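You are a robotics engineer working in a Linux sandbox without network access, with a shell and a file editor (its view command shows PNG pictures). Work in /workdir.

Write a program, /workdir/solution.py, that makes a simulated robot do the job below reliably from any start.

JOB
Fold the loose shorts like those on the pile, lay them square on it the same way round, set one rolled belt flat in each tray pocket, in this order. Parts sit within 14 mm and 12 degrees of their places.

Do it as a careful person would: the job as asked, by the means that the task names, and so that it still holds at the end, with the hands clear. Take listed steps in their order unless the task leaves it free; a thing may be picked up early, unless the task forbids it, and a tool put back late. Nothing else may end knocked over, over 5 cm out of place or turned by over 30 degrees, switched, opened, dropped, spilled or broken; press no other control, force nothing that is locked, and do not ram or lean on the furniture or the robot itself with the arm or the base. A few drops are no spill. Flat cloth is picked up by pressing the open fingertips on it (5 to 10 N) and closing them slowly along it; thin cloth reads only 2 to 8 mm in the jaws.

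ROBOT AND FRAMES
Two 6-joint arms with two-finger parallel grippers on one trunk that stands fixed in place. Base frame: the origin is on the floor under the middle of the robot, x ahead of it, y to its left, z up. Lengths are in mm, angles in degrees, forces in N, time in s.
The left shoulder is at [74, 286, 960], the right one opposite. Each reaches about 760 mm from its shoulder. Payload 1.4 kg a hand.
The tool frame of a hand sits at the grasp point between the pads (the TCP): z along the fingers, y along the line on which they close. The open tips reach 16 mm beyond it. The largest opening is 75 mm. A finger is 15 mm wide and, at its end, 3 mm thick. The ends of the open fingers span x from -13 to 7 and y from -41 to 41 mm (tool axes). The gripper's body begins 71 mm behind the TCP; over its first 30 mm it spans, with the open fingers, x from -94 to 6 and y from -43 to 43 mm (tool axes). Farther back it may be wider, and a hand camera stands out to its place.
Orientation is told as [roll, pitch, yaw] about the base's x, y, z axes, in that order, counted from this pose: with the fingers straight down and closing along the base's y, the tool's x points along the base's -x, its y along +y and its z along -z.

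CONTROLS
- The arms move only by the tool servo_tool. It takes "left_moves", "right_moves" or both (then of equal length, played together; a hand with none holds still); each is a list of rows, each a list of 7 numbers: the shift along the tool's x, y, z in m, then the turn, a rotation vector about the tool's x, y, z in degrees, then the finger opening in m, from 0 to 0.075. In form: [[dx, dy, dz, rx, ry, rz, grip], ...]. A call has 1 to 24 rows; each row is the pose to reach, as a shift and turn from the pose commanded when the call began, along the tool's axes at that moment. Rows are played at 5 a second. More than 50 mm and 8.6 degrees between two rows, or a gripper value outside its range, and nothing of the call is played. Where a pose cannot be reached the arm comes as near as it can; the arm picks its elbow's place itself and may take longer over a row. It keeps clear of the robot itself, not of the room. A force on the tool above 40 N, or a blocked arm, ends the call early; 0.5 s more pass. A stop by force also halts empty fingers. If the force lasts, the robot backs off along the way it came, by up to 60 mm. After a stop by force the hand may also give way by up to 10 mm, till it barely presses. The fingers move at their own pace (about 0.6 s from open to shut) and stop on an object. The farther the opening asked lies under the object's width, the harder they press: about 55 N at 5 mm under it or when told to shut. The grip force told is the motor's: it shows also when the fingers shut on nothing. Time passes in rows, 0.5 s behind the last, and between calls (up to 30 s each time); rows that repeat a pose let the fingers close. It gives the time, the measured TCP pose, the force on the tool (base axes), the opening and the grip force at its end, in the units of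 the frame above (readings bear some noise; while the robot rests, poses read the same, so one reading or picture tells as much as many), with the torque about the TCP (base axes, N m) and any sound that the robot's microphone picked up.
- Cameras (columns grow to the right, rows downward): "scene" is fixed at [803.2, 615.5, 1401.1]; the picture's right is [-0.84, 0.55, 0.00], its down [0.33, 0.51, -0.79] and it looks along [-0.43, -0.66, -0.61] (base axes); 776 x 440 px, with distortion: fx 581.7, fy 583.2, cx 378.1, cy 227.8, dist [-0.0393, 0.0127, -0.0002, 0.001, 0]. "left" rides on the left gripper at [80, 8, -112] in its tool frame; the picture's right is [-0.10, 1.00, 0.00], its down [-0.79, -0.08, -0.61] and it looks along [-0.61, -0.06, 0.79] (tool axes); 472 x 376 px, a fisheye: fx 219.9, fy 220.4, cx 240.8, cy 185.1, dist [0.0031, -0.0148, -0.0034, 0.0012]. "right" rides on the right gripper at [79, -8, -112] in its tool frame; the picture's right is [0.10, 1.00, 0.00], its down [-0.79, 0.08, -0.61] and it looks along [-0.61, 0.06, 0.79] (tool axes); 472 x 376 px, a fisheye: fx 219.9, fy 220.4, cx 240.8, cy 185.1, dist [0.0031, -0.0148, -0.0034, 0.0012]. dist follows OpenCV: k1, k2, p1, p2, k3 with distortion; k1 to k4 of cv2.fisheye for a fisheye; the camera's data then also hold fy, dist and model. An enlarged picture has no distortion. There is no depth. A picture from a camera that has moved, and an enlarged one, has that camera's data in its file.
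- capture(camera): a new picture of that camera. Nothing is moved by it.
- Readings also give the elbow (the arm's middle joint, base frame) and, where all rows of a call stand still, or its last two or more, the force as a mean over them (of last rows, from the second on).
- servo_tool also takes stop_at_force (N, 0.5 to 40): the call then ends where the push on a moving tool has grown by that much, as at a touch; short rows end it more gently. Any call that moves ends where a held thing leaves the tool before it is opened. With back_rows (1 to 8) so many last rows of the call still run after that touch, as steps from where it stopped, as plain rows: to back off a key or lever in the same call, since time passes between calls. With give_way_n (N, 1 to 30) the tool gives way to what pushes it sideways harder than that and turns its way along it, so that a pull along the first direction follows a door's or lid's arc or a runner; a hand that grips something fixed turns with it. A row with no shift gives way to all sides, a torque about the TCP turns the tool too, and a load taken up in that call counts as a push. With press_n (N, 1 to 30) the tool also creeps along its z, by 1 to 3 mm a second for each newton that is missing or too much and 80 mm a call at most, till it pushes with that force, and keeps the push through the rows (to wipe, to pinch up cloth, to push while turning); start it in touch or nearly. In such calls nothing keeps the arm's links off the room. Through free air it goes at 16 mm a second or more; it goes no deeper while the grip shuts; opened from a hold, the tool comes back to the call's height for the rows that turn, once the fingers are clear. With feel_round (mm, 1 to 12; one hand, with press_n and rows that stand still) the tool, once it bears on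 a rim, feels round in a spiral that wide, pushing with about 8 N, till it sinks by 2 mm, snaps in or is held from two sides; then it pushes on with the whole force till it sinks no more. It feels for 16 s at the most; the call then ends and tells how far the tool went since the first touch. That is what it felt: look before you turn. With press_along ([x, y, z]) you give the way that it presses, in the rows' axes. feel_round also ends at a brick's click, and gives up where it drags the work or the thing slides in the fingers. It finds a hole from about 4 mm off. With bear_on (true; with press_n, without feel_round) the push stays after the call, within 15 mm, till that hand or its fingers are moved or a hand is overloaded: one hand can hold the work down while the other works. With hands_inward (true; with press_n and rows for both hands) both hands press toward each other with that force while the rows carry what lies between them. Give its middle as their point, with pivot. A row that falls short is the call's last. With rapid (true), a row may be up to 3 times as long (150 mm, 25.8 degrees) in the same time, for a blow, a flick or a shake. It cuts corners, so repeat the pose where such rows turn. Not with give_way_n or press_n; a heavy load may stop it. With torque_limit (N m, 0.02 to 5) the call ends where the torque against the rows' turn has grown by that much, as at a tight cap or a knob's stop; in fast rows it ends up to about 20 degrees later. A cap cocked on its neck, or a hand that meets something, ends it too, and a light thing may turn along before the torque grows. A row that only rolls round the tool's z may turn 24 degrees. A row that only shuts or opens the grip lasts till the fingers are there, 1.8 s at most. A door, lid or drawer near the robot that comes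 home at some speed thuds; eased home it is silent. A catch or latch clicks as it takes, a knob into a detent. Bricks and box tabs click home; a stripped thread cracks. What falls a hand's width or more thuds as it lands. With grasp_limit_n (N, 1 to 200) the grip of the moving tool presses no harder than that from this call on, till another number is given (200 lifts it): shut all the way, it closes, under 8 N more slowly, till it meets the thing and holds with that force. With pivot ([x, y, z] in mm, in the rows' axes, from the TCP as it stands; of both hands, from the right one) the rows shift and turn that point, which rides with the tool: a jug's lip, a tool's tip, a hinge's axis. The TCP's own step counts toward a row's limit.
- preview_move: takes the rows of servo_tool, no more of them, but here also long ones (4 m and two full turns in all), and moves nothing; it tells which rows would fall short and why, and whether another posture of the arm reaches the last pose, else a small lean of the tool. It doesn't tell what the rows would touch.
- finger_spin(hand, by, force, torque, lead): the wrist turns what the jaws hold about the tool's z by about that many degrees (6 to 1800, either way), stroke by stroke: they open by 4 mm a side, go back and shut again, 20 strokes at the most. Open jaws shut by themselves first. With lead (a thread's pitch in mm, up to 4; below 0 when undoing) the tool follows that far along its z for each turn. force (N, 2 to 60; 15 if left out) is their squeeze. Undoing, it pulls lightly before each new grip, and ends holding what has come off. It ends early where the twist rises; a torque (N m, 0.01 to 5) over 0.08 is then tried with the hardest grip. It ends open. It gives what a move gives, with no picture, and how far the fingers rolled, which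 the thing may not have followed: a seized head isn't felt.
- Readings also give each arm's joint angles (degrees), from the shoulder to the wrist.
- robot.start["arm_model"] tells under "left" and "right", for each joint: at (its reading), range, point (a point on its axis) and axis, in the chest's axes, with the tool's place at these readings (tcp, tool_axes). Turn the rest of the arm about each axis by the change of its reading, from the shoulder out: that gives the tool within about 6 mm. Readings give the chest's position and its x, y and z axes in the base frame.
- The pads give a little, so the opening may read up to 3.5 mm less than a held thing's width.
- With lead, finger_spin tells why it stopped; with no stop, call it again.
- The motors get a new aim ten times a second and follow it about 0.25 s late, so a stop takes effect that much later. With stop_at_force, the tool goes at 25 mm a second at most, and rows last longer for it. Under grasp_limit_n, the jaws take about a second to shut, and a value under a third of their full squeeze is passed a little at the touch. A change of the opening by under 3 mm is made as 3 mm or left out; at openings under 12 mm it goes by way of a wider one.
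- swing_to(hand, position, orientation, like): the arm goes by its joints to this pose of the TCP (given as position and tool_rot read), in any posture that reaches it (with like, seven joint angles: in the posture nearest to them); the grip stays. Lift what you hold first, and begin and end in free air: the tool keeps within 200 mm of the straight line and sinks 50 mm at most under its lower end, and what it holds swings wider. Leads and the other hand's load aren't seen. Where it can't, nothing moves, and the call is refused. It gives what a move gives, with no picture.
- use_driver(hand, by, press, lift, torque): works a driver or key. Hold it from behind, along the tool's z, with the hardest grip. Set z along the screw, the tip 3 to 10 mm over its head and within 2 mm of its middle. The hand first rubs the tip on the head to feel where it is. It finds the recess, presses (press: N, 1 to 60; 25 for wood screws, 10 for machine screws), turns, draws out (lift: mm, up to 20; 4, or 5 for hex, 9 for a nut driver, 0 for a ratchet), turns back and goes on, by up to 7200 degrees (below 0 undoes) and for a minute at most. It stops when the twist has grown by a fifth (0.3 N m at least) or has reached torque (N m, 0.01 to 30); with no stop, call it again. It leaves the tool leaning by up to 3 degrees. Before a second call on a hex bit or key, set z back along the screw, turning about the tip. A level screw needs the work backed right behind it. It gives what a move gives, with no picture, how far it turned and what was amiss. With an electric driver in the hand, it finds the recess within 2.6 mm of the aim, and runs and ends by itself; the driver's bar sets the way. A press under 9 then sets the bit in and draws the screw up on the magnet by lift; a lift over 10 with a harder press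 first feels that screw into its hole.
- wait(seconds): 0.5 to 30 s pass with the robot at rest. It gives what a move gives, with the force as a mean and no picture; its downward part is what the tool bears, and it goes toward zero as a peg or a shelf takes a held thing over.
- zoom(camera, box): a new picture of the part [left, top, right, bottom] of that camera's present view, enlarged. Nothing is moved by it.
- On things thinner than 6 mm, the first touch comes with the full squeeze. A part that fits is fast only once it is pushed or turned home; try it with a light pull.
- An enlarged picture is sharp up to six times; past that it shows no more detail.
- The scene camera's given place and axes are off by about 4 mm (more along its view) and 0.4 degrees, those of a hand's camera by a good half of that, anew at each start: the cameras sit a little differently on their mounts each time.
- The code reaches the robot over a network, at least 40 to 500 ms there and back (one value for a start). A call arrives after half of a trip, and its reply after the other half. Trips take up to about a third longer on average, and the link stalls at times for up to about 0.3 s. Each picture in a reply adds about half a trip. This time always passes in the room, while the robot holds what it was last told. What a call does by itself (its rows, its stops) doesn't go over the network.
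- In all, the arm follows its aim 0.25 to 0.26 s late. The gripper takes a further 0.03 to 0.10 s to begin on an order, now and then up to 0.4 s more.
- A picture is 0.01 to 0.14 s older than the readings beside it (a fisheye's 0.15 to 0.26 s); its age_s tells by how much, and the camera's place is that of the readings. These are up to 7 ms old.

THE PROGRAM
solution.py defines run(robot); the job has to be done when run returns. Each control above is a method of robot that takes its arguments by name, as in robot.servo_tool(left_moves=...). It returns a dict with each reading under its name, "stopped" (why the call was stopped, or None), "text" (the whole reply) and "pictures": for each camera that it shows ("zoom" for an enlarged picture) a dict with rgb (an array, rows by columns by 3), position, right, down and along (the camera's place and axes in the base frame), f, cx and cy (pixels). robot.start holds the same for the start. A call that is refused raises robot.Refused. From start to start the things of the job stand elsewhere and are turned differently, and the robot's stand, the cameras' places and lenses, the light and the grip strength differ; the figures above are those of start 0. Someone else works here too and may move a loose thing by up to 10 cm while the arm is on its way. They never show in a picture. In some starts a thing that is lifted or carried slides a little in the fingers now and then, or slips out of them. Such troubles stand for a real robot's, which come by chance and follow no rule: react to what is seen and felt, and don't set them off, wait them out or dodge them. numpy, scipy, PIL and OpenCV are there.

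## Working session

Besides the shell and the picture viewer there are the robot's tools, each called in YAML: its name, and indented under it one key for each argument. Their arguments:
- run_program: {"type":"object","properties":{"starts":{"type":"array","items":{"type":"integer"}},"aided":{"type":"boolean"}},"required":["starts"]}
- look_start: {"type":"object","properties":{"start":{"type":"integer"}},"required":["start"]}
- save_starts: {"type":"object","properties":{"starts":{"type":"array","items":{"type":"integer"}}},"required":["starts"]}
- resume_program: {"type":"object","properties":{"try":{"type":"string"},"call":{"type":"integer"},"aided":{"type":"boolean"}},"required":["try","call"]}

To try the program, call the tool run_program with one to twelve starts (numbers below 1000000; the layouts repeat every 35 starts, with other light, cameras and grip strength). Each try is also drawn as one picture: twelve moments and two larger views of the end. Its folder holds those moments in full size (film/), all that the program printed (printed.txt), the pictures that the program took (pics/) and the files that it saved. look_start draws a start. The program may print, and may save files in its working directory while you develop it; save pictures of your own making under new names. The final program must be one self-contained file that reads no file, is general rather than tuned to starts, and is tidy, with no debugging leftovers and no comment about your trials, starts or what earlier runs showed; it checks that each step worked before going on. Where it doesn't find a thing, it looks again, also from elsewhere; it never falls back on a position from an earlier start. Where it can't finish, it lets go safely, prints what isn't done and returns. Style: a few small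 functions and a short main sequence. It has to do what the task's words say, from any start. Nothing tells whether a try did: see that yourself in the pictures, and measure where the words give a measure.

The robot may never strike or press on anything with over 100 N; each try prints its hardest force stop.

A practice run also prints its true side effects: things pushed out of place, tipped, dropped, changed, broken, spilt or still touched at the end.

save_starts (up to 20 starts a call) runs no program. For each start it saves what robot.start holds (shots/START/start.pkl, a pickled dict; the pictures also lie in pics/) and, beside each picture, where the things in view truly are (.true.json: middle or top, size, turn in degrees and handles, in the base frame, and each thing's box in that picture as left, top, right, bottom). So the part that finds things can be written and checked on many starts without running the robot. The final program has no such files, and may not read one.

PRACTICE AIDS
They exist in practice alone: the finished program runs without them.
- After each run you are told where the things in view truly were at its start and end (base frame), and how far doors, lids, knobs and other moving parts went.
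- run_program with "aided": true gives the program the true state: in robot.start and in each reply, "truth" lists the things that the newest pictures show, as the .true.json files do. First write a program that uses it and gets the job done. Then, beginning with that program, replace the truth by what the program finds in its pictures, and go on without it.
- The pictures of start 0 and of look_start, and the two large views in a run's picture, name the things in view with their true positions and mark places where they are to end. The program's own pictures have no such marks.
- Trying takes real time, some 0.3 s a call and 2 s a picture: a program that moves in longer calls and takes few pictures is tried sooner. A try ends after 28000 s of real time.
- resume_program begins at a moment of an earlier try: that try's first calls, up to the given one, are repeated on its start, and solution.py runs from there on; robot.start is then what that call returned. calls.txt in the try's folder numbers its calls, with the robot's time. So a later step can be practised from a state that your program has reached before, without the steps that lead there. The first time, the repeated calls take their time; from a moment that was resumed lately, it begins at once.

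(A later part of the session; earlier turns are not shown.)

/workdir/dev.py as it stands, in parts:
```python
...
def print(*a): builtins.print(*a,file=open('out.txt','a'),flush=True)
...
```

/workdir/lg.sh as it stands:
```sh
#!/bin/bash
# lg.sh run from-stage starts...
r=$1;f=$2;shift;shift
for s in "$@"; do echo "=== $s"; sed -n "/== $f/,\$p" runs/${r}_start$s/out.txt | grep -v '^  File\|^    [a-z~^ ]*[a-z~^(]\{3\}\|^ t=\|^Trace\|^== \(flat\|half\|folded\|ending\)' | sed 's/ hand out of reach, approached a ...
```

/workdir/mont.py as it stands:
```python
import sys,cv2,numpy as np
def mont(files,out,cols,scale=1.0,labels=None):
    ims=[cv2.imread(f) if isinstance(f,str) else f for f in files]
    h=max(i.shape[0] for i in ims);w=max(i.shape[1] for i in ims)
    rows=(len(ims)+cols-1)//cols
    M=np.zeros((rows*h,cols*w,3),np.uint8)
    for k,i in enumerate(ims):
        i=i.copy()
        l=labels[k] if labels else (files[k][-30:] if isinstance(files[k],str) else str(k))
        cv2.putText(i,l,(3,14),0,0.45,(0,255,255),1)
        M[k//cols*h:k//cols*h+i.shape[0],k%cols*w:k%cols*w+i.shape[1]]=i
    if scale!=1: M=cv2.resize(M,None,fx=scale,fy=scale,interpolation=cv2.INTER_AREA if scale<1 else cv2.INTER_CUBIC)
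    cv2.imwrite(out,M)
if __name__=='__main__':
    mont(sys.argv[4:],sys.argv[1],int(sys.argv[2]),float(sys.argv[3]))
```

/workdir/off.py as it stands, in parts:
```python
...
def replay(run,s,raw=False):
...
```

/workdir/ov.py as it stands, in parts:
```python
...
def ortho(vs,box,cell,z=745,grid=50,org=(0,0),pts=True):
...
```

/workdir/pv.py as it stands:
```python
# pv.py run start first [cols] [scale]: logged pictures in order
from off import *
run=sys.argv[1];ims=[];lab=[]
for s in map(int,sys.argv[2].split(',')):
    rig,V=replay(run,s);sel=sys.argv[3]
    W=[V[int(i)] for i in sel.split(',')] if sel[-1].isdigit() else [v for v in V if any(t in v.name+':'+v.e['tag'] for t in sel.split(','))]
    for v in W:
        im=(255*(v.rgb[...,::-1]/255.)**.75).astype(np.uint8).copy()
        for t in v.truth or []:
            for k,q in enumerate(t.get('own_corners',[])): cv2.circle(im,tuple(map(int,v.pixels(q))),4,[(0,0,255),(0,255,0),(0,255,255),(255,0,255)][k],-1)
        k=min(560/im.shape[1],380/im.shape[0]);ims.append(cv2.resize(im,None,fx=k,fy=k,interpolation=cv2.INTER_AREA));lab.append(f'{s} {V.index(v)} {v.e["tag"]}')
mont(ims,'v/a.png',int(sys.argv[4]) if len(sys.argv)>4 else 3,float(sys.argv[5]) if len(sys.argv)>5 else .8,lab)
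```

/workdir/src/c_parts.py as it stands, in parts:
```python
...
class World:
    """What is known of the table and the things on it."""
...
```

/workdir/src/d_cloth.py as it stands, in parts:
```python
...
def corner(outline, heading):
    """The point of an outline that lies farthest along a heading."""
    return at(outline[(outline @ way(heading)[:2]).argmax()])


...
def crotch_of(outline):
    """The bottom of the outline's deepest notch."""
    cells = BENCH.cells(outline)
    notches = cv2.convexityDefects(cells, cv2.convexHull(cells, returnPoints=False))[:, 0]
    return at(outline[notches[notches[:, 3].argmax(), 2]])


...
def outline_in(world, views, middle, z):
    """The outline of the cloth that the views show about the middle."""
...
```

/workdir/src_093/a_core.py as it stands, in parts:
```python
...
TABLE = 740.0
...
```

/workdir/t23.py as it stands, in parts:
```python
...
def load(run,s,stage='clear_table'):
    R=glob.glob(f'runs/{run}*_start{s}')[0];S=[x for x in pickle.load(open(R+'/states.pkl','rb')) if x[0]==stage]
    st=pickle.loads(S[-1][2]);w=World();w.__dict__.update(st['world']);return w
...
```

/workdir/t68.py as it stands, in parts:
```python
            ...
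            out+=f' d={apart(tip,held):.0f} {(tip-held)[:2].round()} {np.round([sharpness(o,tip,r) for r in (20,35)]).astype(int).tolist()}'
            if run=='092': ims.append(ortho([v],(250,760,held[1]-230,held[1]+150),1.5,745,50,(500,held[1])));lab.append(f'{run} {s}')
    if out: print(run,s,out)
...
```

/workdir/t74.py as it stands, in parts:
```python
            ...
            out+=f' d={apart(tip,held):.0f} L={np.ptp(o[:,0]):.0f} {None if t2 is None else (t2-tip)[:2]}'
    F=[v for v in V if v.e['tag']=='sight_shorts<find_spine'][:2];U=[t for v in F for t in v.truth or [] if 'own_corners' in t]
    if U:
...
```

View /workdir/v/b.png

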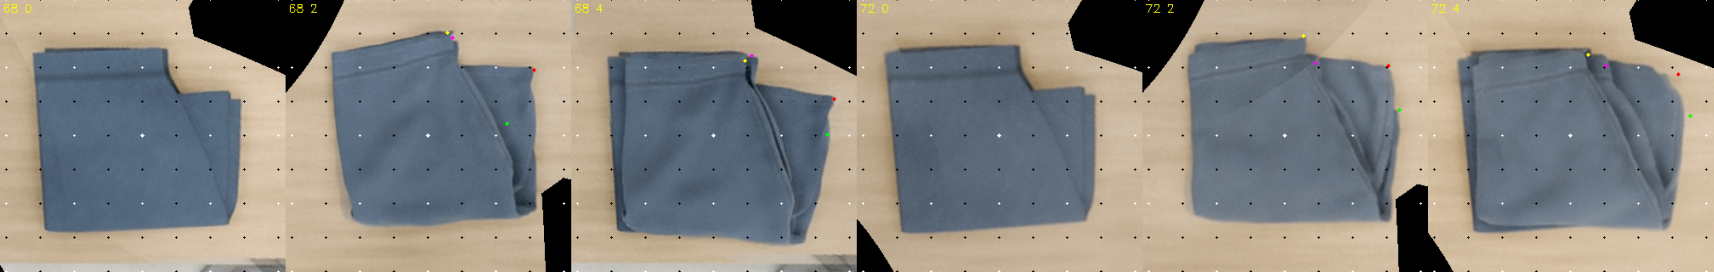

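View /workdir/v/a.png

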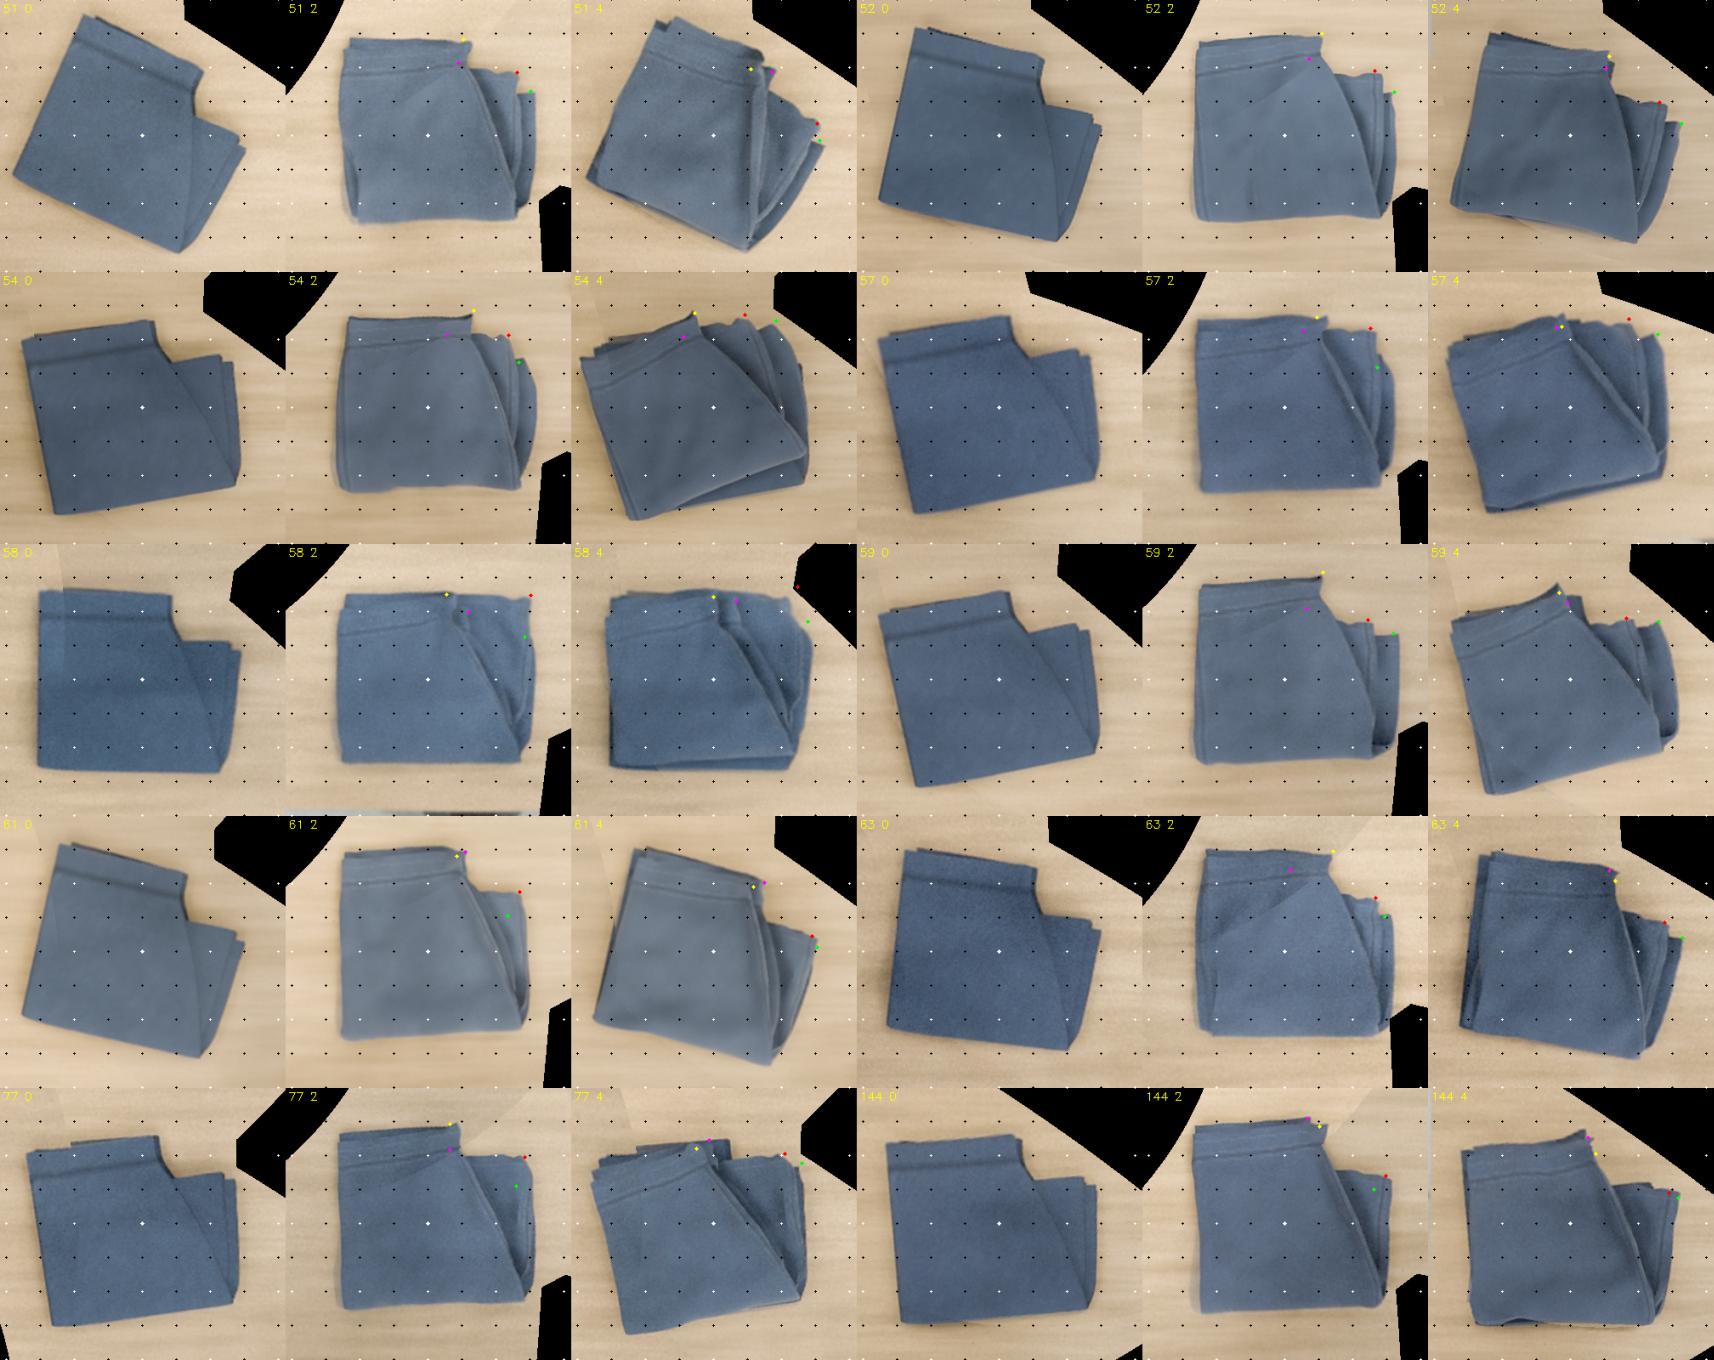

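```bash
cd /workdir; cat x15.py; python3 - <<'E'
from off import *
for s in (64,67,70,71):
    rig,V=replay('094',s);print(s,[(i,v.name[0]+':'+v.e['tag'][:22]) for i,v in enumerate(V) if i>38 and 'peek' not in v.e['tag']][:34])
E
```

```text
for n in 'lie_of find_spine raised_belts set_aside'.split(): traced(n)
for n in 'pinch scoop'.split(): traced(n,widths)
REF={}
def shorts_truth(*vs):
    for v in vs:
        for t in v.truth or []:
            if 'own_corners' in t: return t
_move=Rig.move
def move(s,targets,**k):
    r=_move(s,targets,**k);import sys
    if sys._getframe(1).f_code.co_name=='scoop' and (k.get('hold') and k.get('rows')):
        print('     sc',k.get('rows'),*[f"{h.name[0]} e={h.pose()[0]-h.goal[0]} F={np.array(NOW['r'][h.name+'_wrist_force'])} T={h.trim[2]:.1f}" for h in targets])
    return r
Rig.move=move
_turn=sight_turn
def sight_turn(view,pile,shape,held,expected):
    a=_turn(view,pile,shape,held,expected);t=shorts_truth(view)
    if t and 'P' in REF:
        P=np.array(t['own_corners']+[t['neck']])@[1,1j,0];Q=REF['P'];r=((P-P.mean())*(Q-Q.mean()).conj()).sum()
        print('turn expected %.1f seen %.1f rigid %.1f'%(expected,a,np.degrees(np.angle(r))),held)
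    else: print('turn expected %.1f seen %.1f'%(expected,a))
    return a
_folded=outline_below
def outline_below(rig,world,middle,z):
    o=_folded(rig,world,middle,z);T=[t for e in LOG[-2:] for t in e['truth'] or []];s=[t for t in T if 'own_corners' in t]
    if s and z<760: REF['P']=np.array(s[0]['own_corners']+[s[0]['neck']])@[1,1j,0]
    return o
_leave=leave_packet
def leave_packet(rig,world):
    try: _leave(rig,world)
    except Trouble as e: print('TROUBLE',e)
    try: scene(rig,world.pile,480)
    except Exception: pass
    T=[t for e in LOG[:-4:-1] for t in e['truth'] or []];s=[t for t in T if 'own_corners' in t];p=[t for t in T if t['name'].startswith('folded') and t['centre'][2]>758]
    if s and p:
        s,p=s[0],p[0];R=turn('z',p['yaw']+90);f=lambda k:((np.array(s[k])-p['centre'])@R).round().astype(int).tolist()
        print('RESULT centre',f('centre'),'corners',f('corners'),'own',f('own_corners'),'neck',f('neck'),s['top_z'],s['lies_open'],p['centre'],p['yaw'])

traced('other_corner');traced('inside_of')
def size_check(rig,world):
    o=outline_below(rig,world,world.packet,TABLE+14);lie_of(o)
def rounds(rig,world):
    kind=int(SCENE[0]['position'][0]*10)%4
    n=[4,6,8,8][kind];print('KIND',kind,FOLDING[n-1].__name__)
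    for f in FOLDING[:n]: mark(rig,world,f.__name__);f(rig,world)
    if n==8: size_check(rig,world)
    for k in range(4):
        try:
            let_go(rig)
            for f in [retake_corner]+FOLDING[1:]:
                mark(rig,world,f.__name__);f(rig,world)
                if f in (retake_corner,draw_out): say(rig,'   ',rig.left);rig.look()
            return
        except Trouble as e: print('TROUBLE',e)
    raise Trouble('no recovery')
def run(robot): steps(robot,survey,find_cloth,clear_table,rounds,take_packet,tow,leave_packet,fill_tray)
64 [(39, 'l:overlook<find_tab'), (40, 'l:overlook<find_tab'), (41, 'r:find_loose_corner<catc'), (42, 'l:sight_shorts<find_spin'), (43, 'r:sight_shorts<find_spin'), (44, 'l:overlook<find_spine'), (45, 'l:overlook<outline_below'), (46, 'l:overlook<outline_below'), (47, 's:rounds<steps'), (48, 's:rounds<steps'), (49, 'r:find_loose_corner<catc'), (50, 'r:find_loose_corner<catc'), (51, 'r:find_loose_corner<catc'), (52, 'l:overlook<outline_below'), (53, 'l:overlook<outline_below'), (54, 's:rounds<steps'), (55, 's:rounds<steps'), (56, 'r:find_loose_corner<catc'), (57, 'r:find_loose_corner<catc'), (58, 'r:find_loose_corner<catc'), (59, 'l:overlook<outline_below'), (60, 'l:overlook<outline_below'), (61, 's:rounds<steps'), (62, 's:rounds<steps'), (63, 'r:find_loose_corner<catc'), (64, 'r:find_loose_corner<catc'), (65, 'r:find_loose_corner<catc'), (66, 'l:overlook<outline_below'), (67, 'l:overlook<outline_below'), (68, 's:rounds<steps'), (69, 's:rounds<steps'), (70, 'r:find_loose_corner<catc'), (71, 'l:sight_shorts<find_spin'), (72, 'r:sight_shorts<find_spin')]
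67 [(39, 'l:overlook<find_tab'), (40, 'l:overlook<find_tab'), (41, 'r:find_loose_corner<catc'), (42, 'l:sight_shorts<find_spin'), (43, 'r:sight_shorts<find_spin'), (44, 'l:overlook<find_spine'), (45, 'l:sight_shorts<take_midd'), (46, 'r:sight_shorts<take_midd'), (47, 'l:overlook<outline_below'), (48, 'l:overlook<outline_below'), (49, 'l:overlook<outline_below'), (50, 'l:overlook<outline_below'), (51, 's:rounds<steps'), (52, 's:rounds<steps'), (53, 'r:find_loose_corner<catc'), (54, 'r:find_loose_corner<catc'), (55, 'r:find_loose_corner<catc'), (56, 'l:overlook<outline_below'), (57, 'l:overlook<outline_below'), (58, 's:rounds<steps'), (59, 's:rounds<steps'), (60, 'r:find_loose_corner<catc'), (61, 'r:find_loose_corner<catc'), (62, 'r:find_loose_corner<catc'), (63, 'l:overlook<outline_below'), (64, 'l:overlook<outline_below'), (65, 's:rounds<steps'), (66, 's:rounds<steps'), (67, 'r:find_loose_corner<catc'), (68, 'r:find_loose_corner<catc'), (69, 'r:find_loose_corner<catc'), (70, 'l:overlook<outline_below'), (71, 'l:overlook<outline_below'), (72, 's:rounds<steps')]
70 [(39, 'r:find_loose_corner<catc'), (40, 'l:overlook<outline_below'), (41, 'l:overlook<outline_below'), (42, 's:rounds<steps'), (43, 's:rounds<steps'), (44, 'r:find_loose_corner<catc'), (45, 'r:find_loose_corner<catc'), (46, 'r:find_loose_corner<catc'), (47, 'l:overlook<outline_below'), (48, 'l:overlook<outline_below'), (49, 's:rounds<steps'), (50, 's:rounds<steps'), (51, 'r:find_loose_corner<catc'), (52, 'r:find_loose_corner<catc'), (53, 'r:find_loose_corner<catc'), (54, 'l:overlook<outline_below'), (55, 'l:overlook<outline_below'), (56, 's:rounds<steps'), (57, 's:rounds<steps'), (58, 'r:find_loose_corner<catc'), (59, 'r:find_loose_corner<catc'), (60, 'r:find_loose_corner<catc'), (61, 'l:overlook<outline_below'),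 (62, 'l:overlook<outline_below'), (63, 's:rounds<steps'), (64, 's:rounds<steps'), (65, 'r:find_loose_corner<catc'), (66, 'r:find_loose_corner<catc'), (67, 'r:find_loose_corner<catc'), (68, 's:steps<steps')]
71 [(42, 'l:overlook<find_tab'), (43, 'l:overlook<find_tab'), (44, 'r:find_loose_corner<catc'), (45, 'l:sight_shorts<find_spin'), (46, 'r:sight_shorts<find_spin'), (47, 'l:overlook<find_spine'), (48, 'l:sight_shorts<take_midd'), (49, 'r:sight_shorts<take_midd'), (50, 'l:overlook<outline_below'), (51, 'l:overlook<outline_below'), (52, 'l:overlook<outline_below'), (53, 'l:overlook<outline_below'), (54, 's:rounds<steps'), (55, 's:rounds<steps'), (56, 'r:find_loose_corner<catc'), (57, 'l:sight_shorts<find_spin'), (58, 'r:sight_shorts<find_spin'), (59, 'l:overlook<outline_below'), (60, 'l:overlook<outline_below'), (61, 's:rounds<steps'), (62, 's:rounds<steps'), (63, 'r:find_loose_corner<catc'), (64, 'l:sight_shorts<find_spin'), (65, 'r:sight_shorts<find_spin'), (66, 'l:overlook<outline_below'), (67, 'l:overlook<outline_below'), (68, 's:rounds<steps'), (69, 's:rounds<steps'), (70, 'r:find_loose_corner<catc'), (71, 'r:find_loose_corner<catc'), (72, 'r:find_loose_corner<catc'), (73, 'l:overlook<outline_below'), (74, 'l:overlook<outline_below'), (75, 's:rounds<steps')]
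```

```bash
cd /workdir; python3 pv.py 094 64 41,42,45,47,48,49,50,51,52,54,55,56 4 .8; cp v/a.png v/b.png; python3 pv.py 094 67 41,49,51,52,53,54,55,56,58,59,60,61 4 .8
```

```text
(no output)
```

View /workdir/v/b.png

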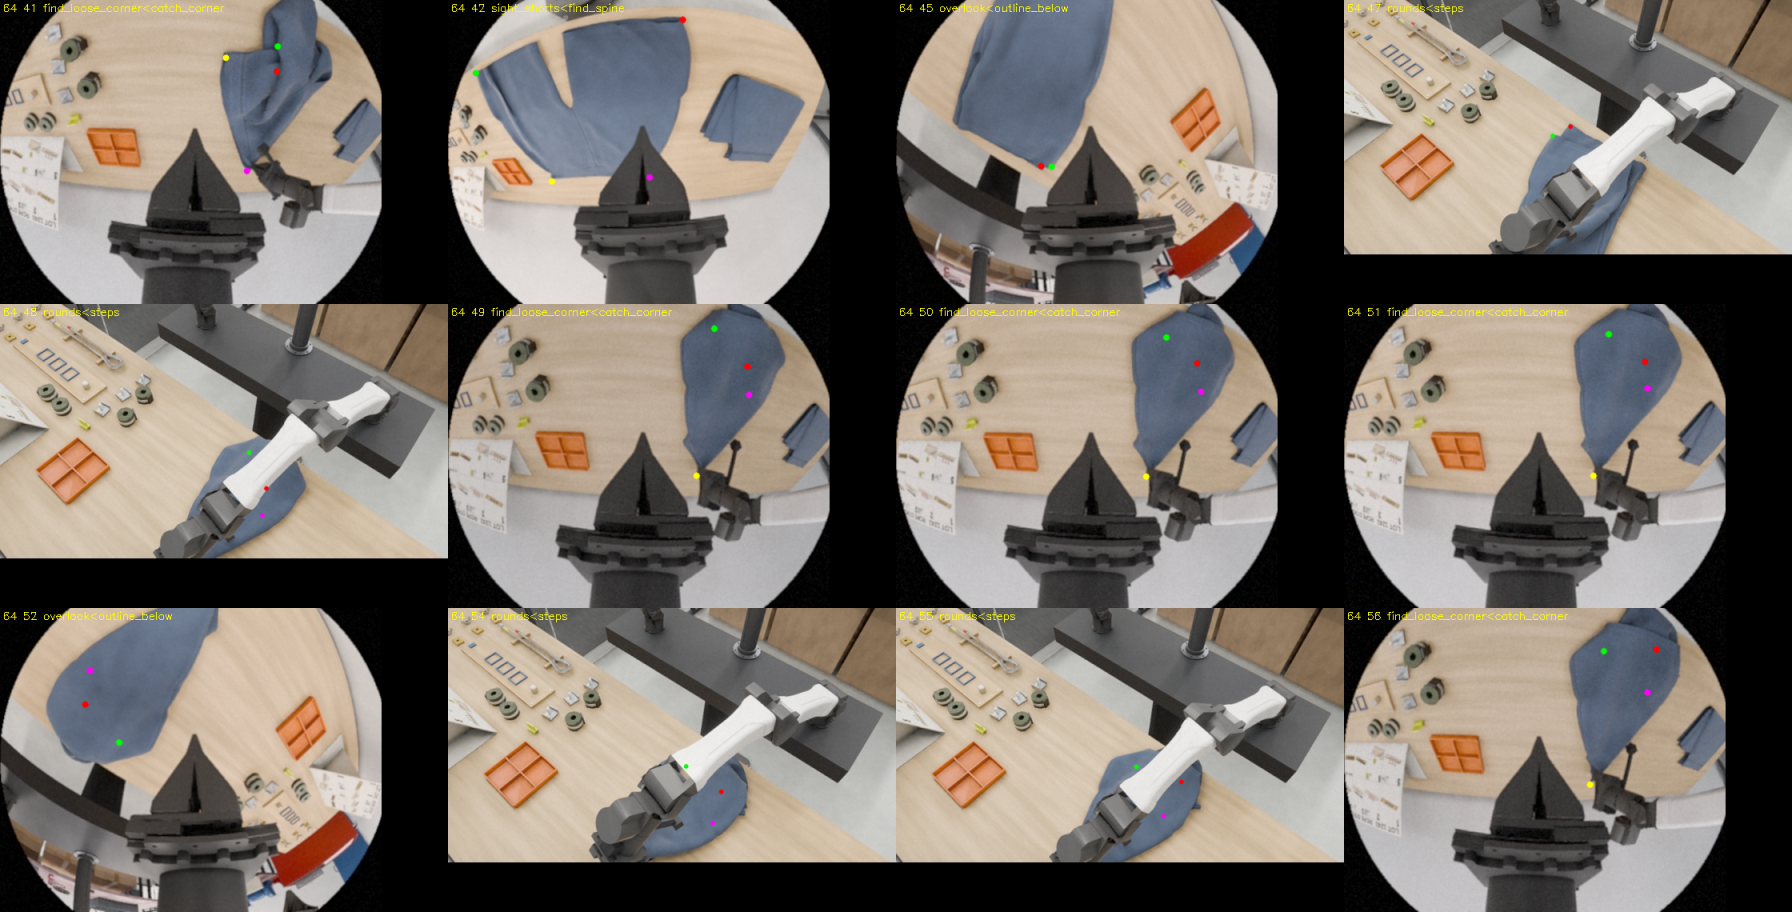

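View /workdir/v/a.png

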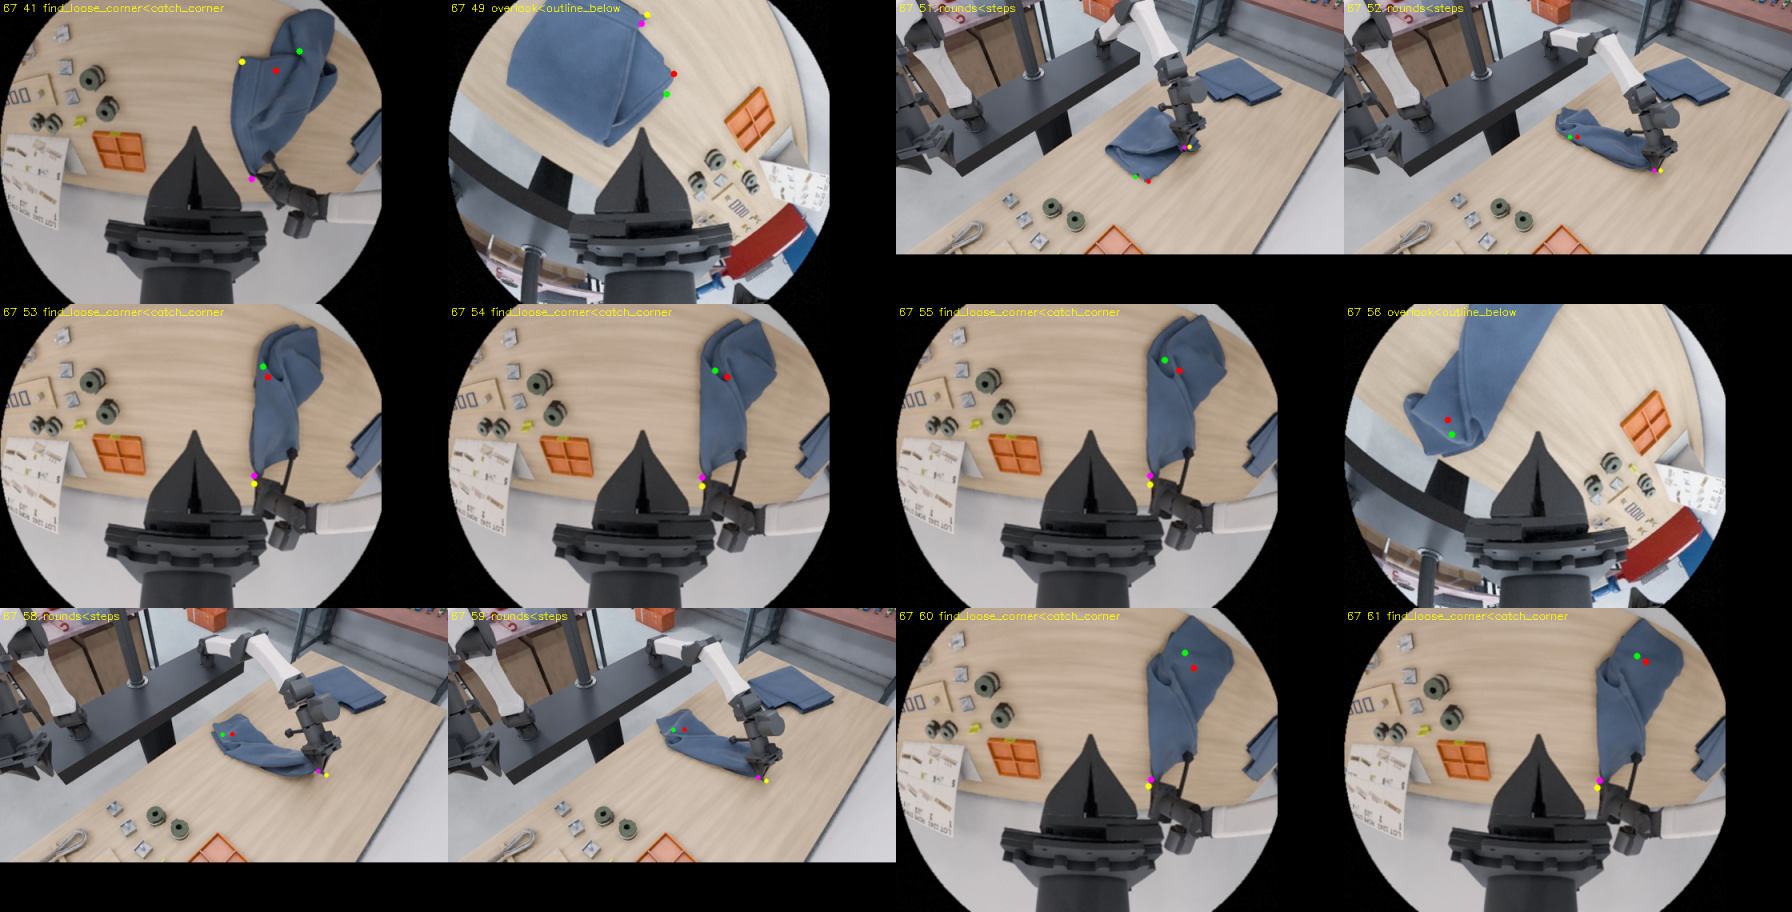

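```bash
cd /workdir; python3 pv.py 093 60,55 find_loose,sight_shorts,find_spine,folded_outline 4 .8; ./lg.sh 093 take_corner 60 | head -50
```

```text
=== 60
== take_corner t 212.4 real 251
245 pinch ( left [621.9 368.7] R 36) -> True w 3.5 30.3
== draw_out t 246.4 real 391
== catch_corner t 257.9 real 469
280 pinch ( right [391.   30.5] R 36) -> True w 3.2 4.3
== lay_out t 280.0 real 625
== take_spine t 296.4 real 713
311 find_spine ( ) -> ([706.4 111.8] [387.4  97. ] 4.3)
336 pinch ( right [387.4  97. ] R 75) -> False w 0.0 0.0
351 pinch ( right [387.9  90. ] R 72) -> True w 0.0 8.1
372 pinch ( left [706.4 111.8] R 65) -> True w 5.1 8.2
== fold_along t 372.4 real 1025
== take_middle t 387.4 real 1113
     sc 5 l e=[-1.5 -0.4 -0.4] F=[-2.  -0.6  0.8] T=-1.9 r e=[0.2 0.3 0.2] F=[-3.1 -1.2  0.7] T=-0.9
     sc 8 l e=[-0.1  2.2 -1.4] F=[0.6 2.5 0. ] T=-1.9 r e=[ 1.9 -2.4  0.1] F=[-2.  -1.5  1.5] T=-4.1
409 scoop ( {left:([434.8 249.4 741. ] R) right:([481.1  11.  739. ] R)} 45 28) -> None w 3.9 4.9
== fold_across t 409.4 real 1158
== take_packet t 421.9 real 1242
433 lie_of (..) -> ([523.1 669.3] -6.6 [274.3 303.2])
441 lie_of (..) -> ([500.4 139.5] 4.5 [303.7 309.1])
     sc 5 l e=[ 1.  -0.6  2. ] F=[-1.   1.3  3.3] T=1.1
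     sc 8 l e=[ 0.2 -1.1  1.7] F=[-0.8 -0.4  0.6] T=1.1
456 scoop ( {left:([344.1 237.  743. ] R)} 70 8) -> None w 6.5 0.0
== tow t 456.2 real 1296
turn expected -80.8 seen -73.8 rigid -68.6 [590.4 448.3 810. ]
turn expected -42.9 seen -46.9 rigid -43.2 [604.6 601.7 810. ]
turn expected -30.0 seen -29.0 rigid -21.4 [548.5 696.5 810. ]
turn expected -14.7 seen -15.7 rigid -4.9 [464.1 732.3 810. ]
== leave_packet t 483.4 real 1496
483 lie_of (..) -> ([523.1 669.3] -6.6 [274.3 303.2])
498 lie_of (..) -> ([533.  669.8] -2.0 [299.4 316.5])
RESULT centre [-11, 22, 19] corners [[124, 175, 10], [-145, 134, 16], [-118, -114, 21], [169, -10, 1]] own [[37, -85, 25], [38, -121, 9], [129, 8, 31], [169, -10, 1]] neck [125, 167, 9] 814.
== fill_tray t 500.8 real 1528
<run_path>.Trouble: a belt was lost from sight
```

View /workdir/v/a.png

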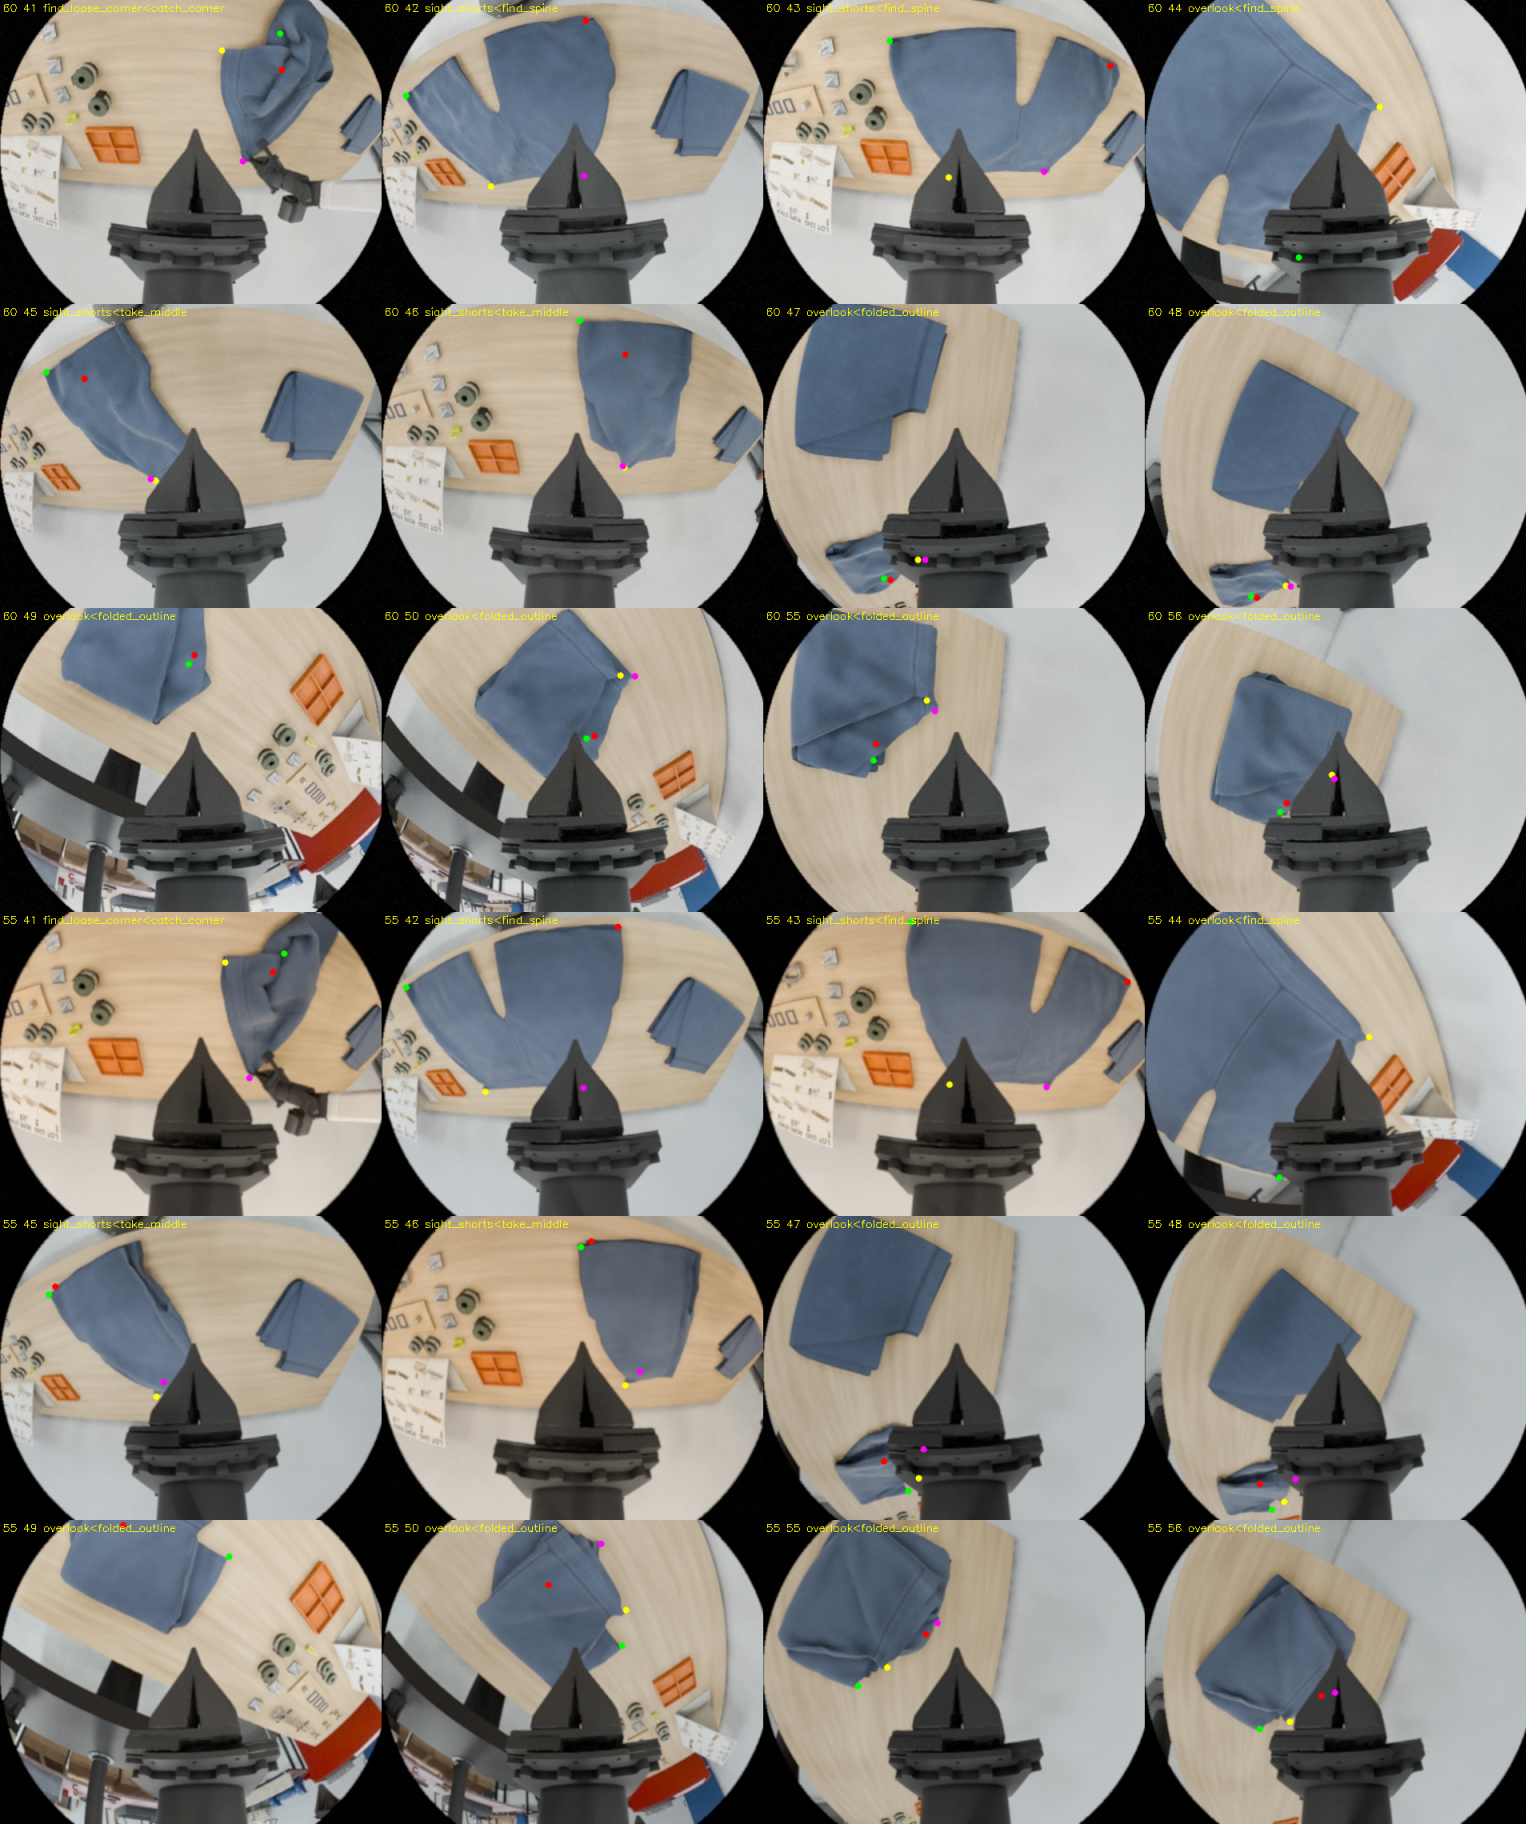

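```bash
cd /workdir; cat hv.py ov.py off.py; cat > t75.py <<'E'
from ov import *
ims=[];lab=[]
for run,ss in [a.split(':') for a in sys.argv[1:]]:
  for s in map(int,ss.split(',')):
    rig,V=replay(run,s);O=[v for v in V if 'sight_shorts<find_spine' in v.e['tag']][:2]
    if len(O)<2: continue
    w=World();w.__dict__.update([pickle.loads(x[2]) for x in pickle.load(open(f'runs/{run}_start{s}/states.pkl','rb')) if x[0]=='take_spine'][0]['world'])
    o=outline_in(w,O,w.waist-[230,0,0],TABLE+4);c=w.waist
    T=np.array([t for v in O for t in v.truth if 'own_corners' in t][0]['own_corners'])[:,:2]-c[:2]
    cr=crotch_of(o)-c;hl,hr=corner(o,130)-c,corner(o,-130)-c
    print(run,s,'edge %.0f'%(w.edge-c[0]),'area %.0f'%(cv2.contourArea(o.astype(np.float32))/1000),'crotch',cr[:2].round(),'hems',hl[:2].round(),hr[:2].round(),'true',T.round().tolist())
    ims.append(ortho(O,(c[0]-520,c[0]+50,c[1]-350,c[1]+350),2.2,744,100,c[:2],True));lab.append(f'{run} {s}')
mont(ims,'v/a.png',6,1,lab)
E
python3 t75.py 093:51,52,54,55,57,58,59,60,61,63,77,144 094:64,67,68,70,71,72,73,76,78,89,90,95
```

```text
# hv.py run starts: ortho views of flat and halved shorts
from ov import *
ims=[];lab=[]
for s in map(int,sys.argv[2].split(',')):
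    rig,V=replay(sys.argv[1],s);O=[v for v in V if 'sight_shorts' in v.e['tag']]
    for k in range(0,len(O),2)[:int(sys.argv[3]) if len(sys.argv)>3 else 2]:
        y=(O[k].eye[1]+O[k+1].eye[1])/2;ims.append(ortho(O[k:k+2],(190,760,y-310,y+310),1.5,746,50,(500,y)));lab.append(f'{s} {k}')
mont(ims,'v/a.png',4,1,lab)
from off import *
def ortho(vs,box,cell,z=745,grid=50,org=(0,0),pts=True):
    G=Grid(box[:2],box[2:],cell);acc=np.zeros((*G.x.shape,3));W=np.full(G.x.shape,1e-30)
    for v in vs:
        px=v.pixels(np.dstack([G.x,G.y,0*G.x+z])).astype(np.float32)
        im=cv2.remap(v.rgb[...,::-1].copy(),px,None,cv2.INTER_CUBIC)/np.exp(v.rig.wood[v.name][::-1])*[150,180,205]
        w=v.clear(px)*(500/np.hypot(np.hypot(G.x-v.eye[0],G.y-v.eye[1]),v.eye[2]-z))**16;acc+=im*w[...,None];W+=w
    im=np.clip(255*(np.maximum(acc/W[...,None],0)/255)**.7,0,255).astype(np.uint8)
    if grid:
        for x in np.arange(-1500,1500,grid):
            for y in np.arange(-1500,1500,grid): cv2.circle(im,tuple(map(int,G.cells(np.array([x+org[0],y+org[1]])))),2 if x==y==0 else 1,(255,255,255) if x%100==0==y%100 else (0,0,0),-1)
    for v in vs[-1:] if pts else []:
        for t in v.truth or []:
            for k,q in enumerate(t.get('own_corners',[])): cv2.circle(im,tuple(map(int,G.cells(np.array(q)))),2,[(0,0,255),(0,255,0),(0,255,255),(255,0,255)][k],-1)
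    return im[::-1,::-1].copy()
# offline helpers
import glob,pickle,json,sys,numpy as np,cv2
from mont import mont
np.set_printoptions(precision=2,suppress=True,linewidth=200)
exec(''.join(open(f).read()+'\n\n' for f in sorted(glob.glob('/workdir/src/[a-y]_*.py'))))
class Fake:
    class Refused(Exception): pass
    def __init__(s,start): s.start=start
def start(s):
    d=pickle.load(open(f'/workdir/shots/{s}/start.pkl','rb'));rig=Rig(Fake(d));V={}
    for h in (rig.left,rig.right,None):
        n=h.name if h else 'scene';V[n]=View(rig,h,d['pictures'][n]);rig.wood[n]=V[n].wood_colour()
    return rig,V
def entries(R):
    L=[];f=open(R+'/log.pkl','rb')
    while True:
        try: L.append(pickle.load(f))
        except Exception: return L
def replay(run,s,raw=False):
    R=glob.glob(f'/workdir/runs/{run}*_start{s}')[0];L=entries(R)
    d=pickle.load(open(f'/workdir/shots/{s%35}/start.pkl','rb'));rig=Rig(Fake(d));V=[]
    try:
        st=pickle.loads(pickle.load(open(R+'/states.pkl','rb'))[0][2])
        for h,dd in zip(rig.hands,st['hands']): h.__dict__.update(dd)
    except Exception as e: print(e)
    for e in L:
        h={'left':rig.left,'right':rig.right,'scene':None}[e['cam']];e['pic']['rgb']=cv2.imdecode(e['pic']['rgb'],1)
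        if not raw: rig.left.errors,rig.right.errors,rig.mounts,_=e['cal']
        rig.wood=e['cal'][3]
        if h: h.q,h.width=e['q'],e['opening']
        v=View(rig,h,e['pic']);v.truth=e['truth'];v.e=e;V.append(v)
    return rig,V
def truths(V,name): return np.array(list({tuple(t['centre']) for v in V for t in v.truth or [] if t['name']==name}))
def dry(hand,path,step=30):
    "worst shortfall, worst joint step and postures along a path of poses"
    pts=[(np.array(p,float),r,0,0) for p,r in path];q=hand.posture(*pts[0][:2]);worst=jump=0;qs=[q.astype(int).tolist()]
    for a,b in zip(pts,pts[1:]):
        n=int(np.ceil(max(1,np.linalg.norm(b[0]-a[0])/step,np.linalg.norm(twist(a[1].T@b[1]))/7.8)))
        for i in range(n):
            p,r,*_=between(a,b,(i+1)/n);q2=hand.solve(p,r,q);P=hand.forward(q2)[0]
            worst=max(worst,np.linalg.norm(P[:3,3]-p)+np.linalg.norm(twist(r@P[:3,:3].T)));jump=max(jump,abs(q2-q).max());q=q2
        qs.append(q.astype(int).tolist())
    return int(worst),int(jump),qs
093 51 edge -507 area 212 crotch [-251.    4.] hems [-415.  256.] [-437. -254.] true [[-413.0, 245.0], [-438.0, -251.0], [22.0, -181.0], [33.0, 185.0]]
093 52 edge -459 area 209 crotch [-255.   -4.] hems [-443.  272.] [-429. -264.] true [[-442.0, 263.0], [-429.0, -256.0], [23.0, -182.0], [22.0, 179.0]]
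093 54 edge -509 area 202 crotch [-257.    0.] hems [-429.  248.] [-429. -238.] true [[-426.0, 235.0], [-438.0, -221.0], [18.0, -188.0], [28.0, 180.0]]
093 55 edge -461 area 219 crotch [-259.    6.] hems [-439.  284.] [-433. -286.] true [[-440.0, 279.0], [-436.0, -283.0], [20.0, -183.0], [27.0, 182.0]]
093 57 edge -507 area 210 crotch [-253.   -4.] hems [-419.  252.] [-429. -244.] true [[-419.0, 240.0], [-432.0, -236.0], [20.0, -184.0], [28.0, 181.0]]
093 58 edge -410 area 218 crotch [-258.   -6.] hems [-442.  258.] [-430. -298.] true [[-443.0, 258.0], [-427.0, -290.0], [26.0, -183.0], [23.0, 181.0]]
093 59 edge -461 area 207 crotch [-261.    2.] hems [-391.  240.] [-443. -284.] true [[-370.0, 227.0], [-442.0, -274.0], [20.0, -187.0], [28.0, 183.0]]
093 60 edge -457 area 215 crotch [-237.  -14.] hems [-415.  240.] [-371. -320.] true [[-423.0, 218.0], [-374.0, -319.0], [62.0, -174.0], [26.0, 185.0]]
093 61 edge -505 area 209 crotch [-255.   -2.] hems [-431.  248.] [-425. -274.] true [[-432.0, 237.0], [-427.0, -270.0], [20.0, -182.0], [24.0, 182.0]]
093 63 edge -507 area 213 crotch [-259.    2.] hems [-427.  260.] [-437. -256.] true [[-430.0, 256.0], [-438.0, -254.0], [16.0, -180.0], [25.0, 186.0]]
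093 77 edge -459 area 220 crotch [-255.    0.] hems [-429.  276.] [-435. -278.] true [[-432.0, 269.0], [-433.0, -273.0], [21.0, -177.0], [32.0, 181.0]]
093 144 edge -511 area 195 crotch [-255.   -2.] hems [-419.  240.] [-355. -262.] true [[-416.0, 225.0], [-353.0, -247.0], [22.0, -184.0], [27.0, 177.0]]
094 64 edge -461 area 217 crotch [-255.    0.] hems [-433.  276.] [-439. -278.] true [[-432.0, 276.0], [-439.0, -270.0], [19.0, -180.0], [31.0, 182.0]]
094 67 edge -459 area 215 crotch [-257.    2.] hems [-385.  272.] [-439. -276.] true [[-392.0, 265.0], [-440.0, -274.0], [18.0, -183.0], [28.0, 176.0]]
094 68 edge -461 area 128 crotch [-141.  -28.] hems [-449.  138.] [-225. -230.] true [[-443.0, 145.0], [-92.0, -222.0], [-144.0, 100.0], [9.0, 190.0]]
094 71 edge -461 area 223 crotch [-255.    2.] hems [-429.  286.] [-437. -284.] true [[-432.0, 279.0], [-434.0, -281.0], [24.0, -184.0], [32.0, 182.0]]
094 72 edge -541 area 212 crotch [-255.    2.] hems [-435.  250.] [-421. -272.] true [[-432.0, 237.0], [-421.0, -271.0], [23.0, -177.0], [19.0, 181.0]]
094 76 edge -464 area 217 crotch [-252.    0.] hems [-434.  278.] [-436. -270.] true [[-434.0, 278.0], [-436.0, -254.0], [24.0, -176.0], [28.0, 184.0]]
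094 78 edge -459 area 114 crotch [-23. -20.] hems [-251.   80.] [-205. -224.] true [[-345.0, -34.0], [-36.0, -145.0], [-275.0, 29.0], [22.0, 197.0]]
094 89 edge -507 area 205 crotch [-249.   -2.] hems [-369.  256.] [-429. -256.] true [[-368.0, 257.0], [-431.0, -250.0], [22.0, -183.0], [30.0, 180.0]]
094 90 edge -459 area 194 crotch [-259.   -4.] hems [-445.  264.] [-425. -238.] true [[-441.0, 258.0], [-435.0, -161.0], [21.0, -183.0], [24.0, 180.0]]
094 95 edge -457 area 218 crotch [-235.   -8.] hems [-437.  256.] [-393. -300.] true [[-439.0, 253.0], [-395.0, -298.0], [51.0, -176.0], [33.0, 182.0]]
```

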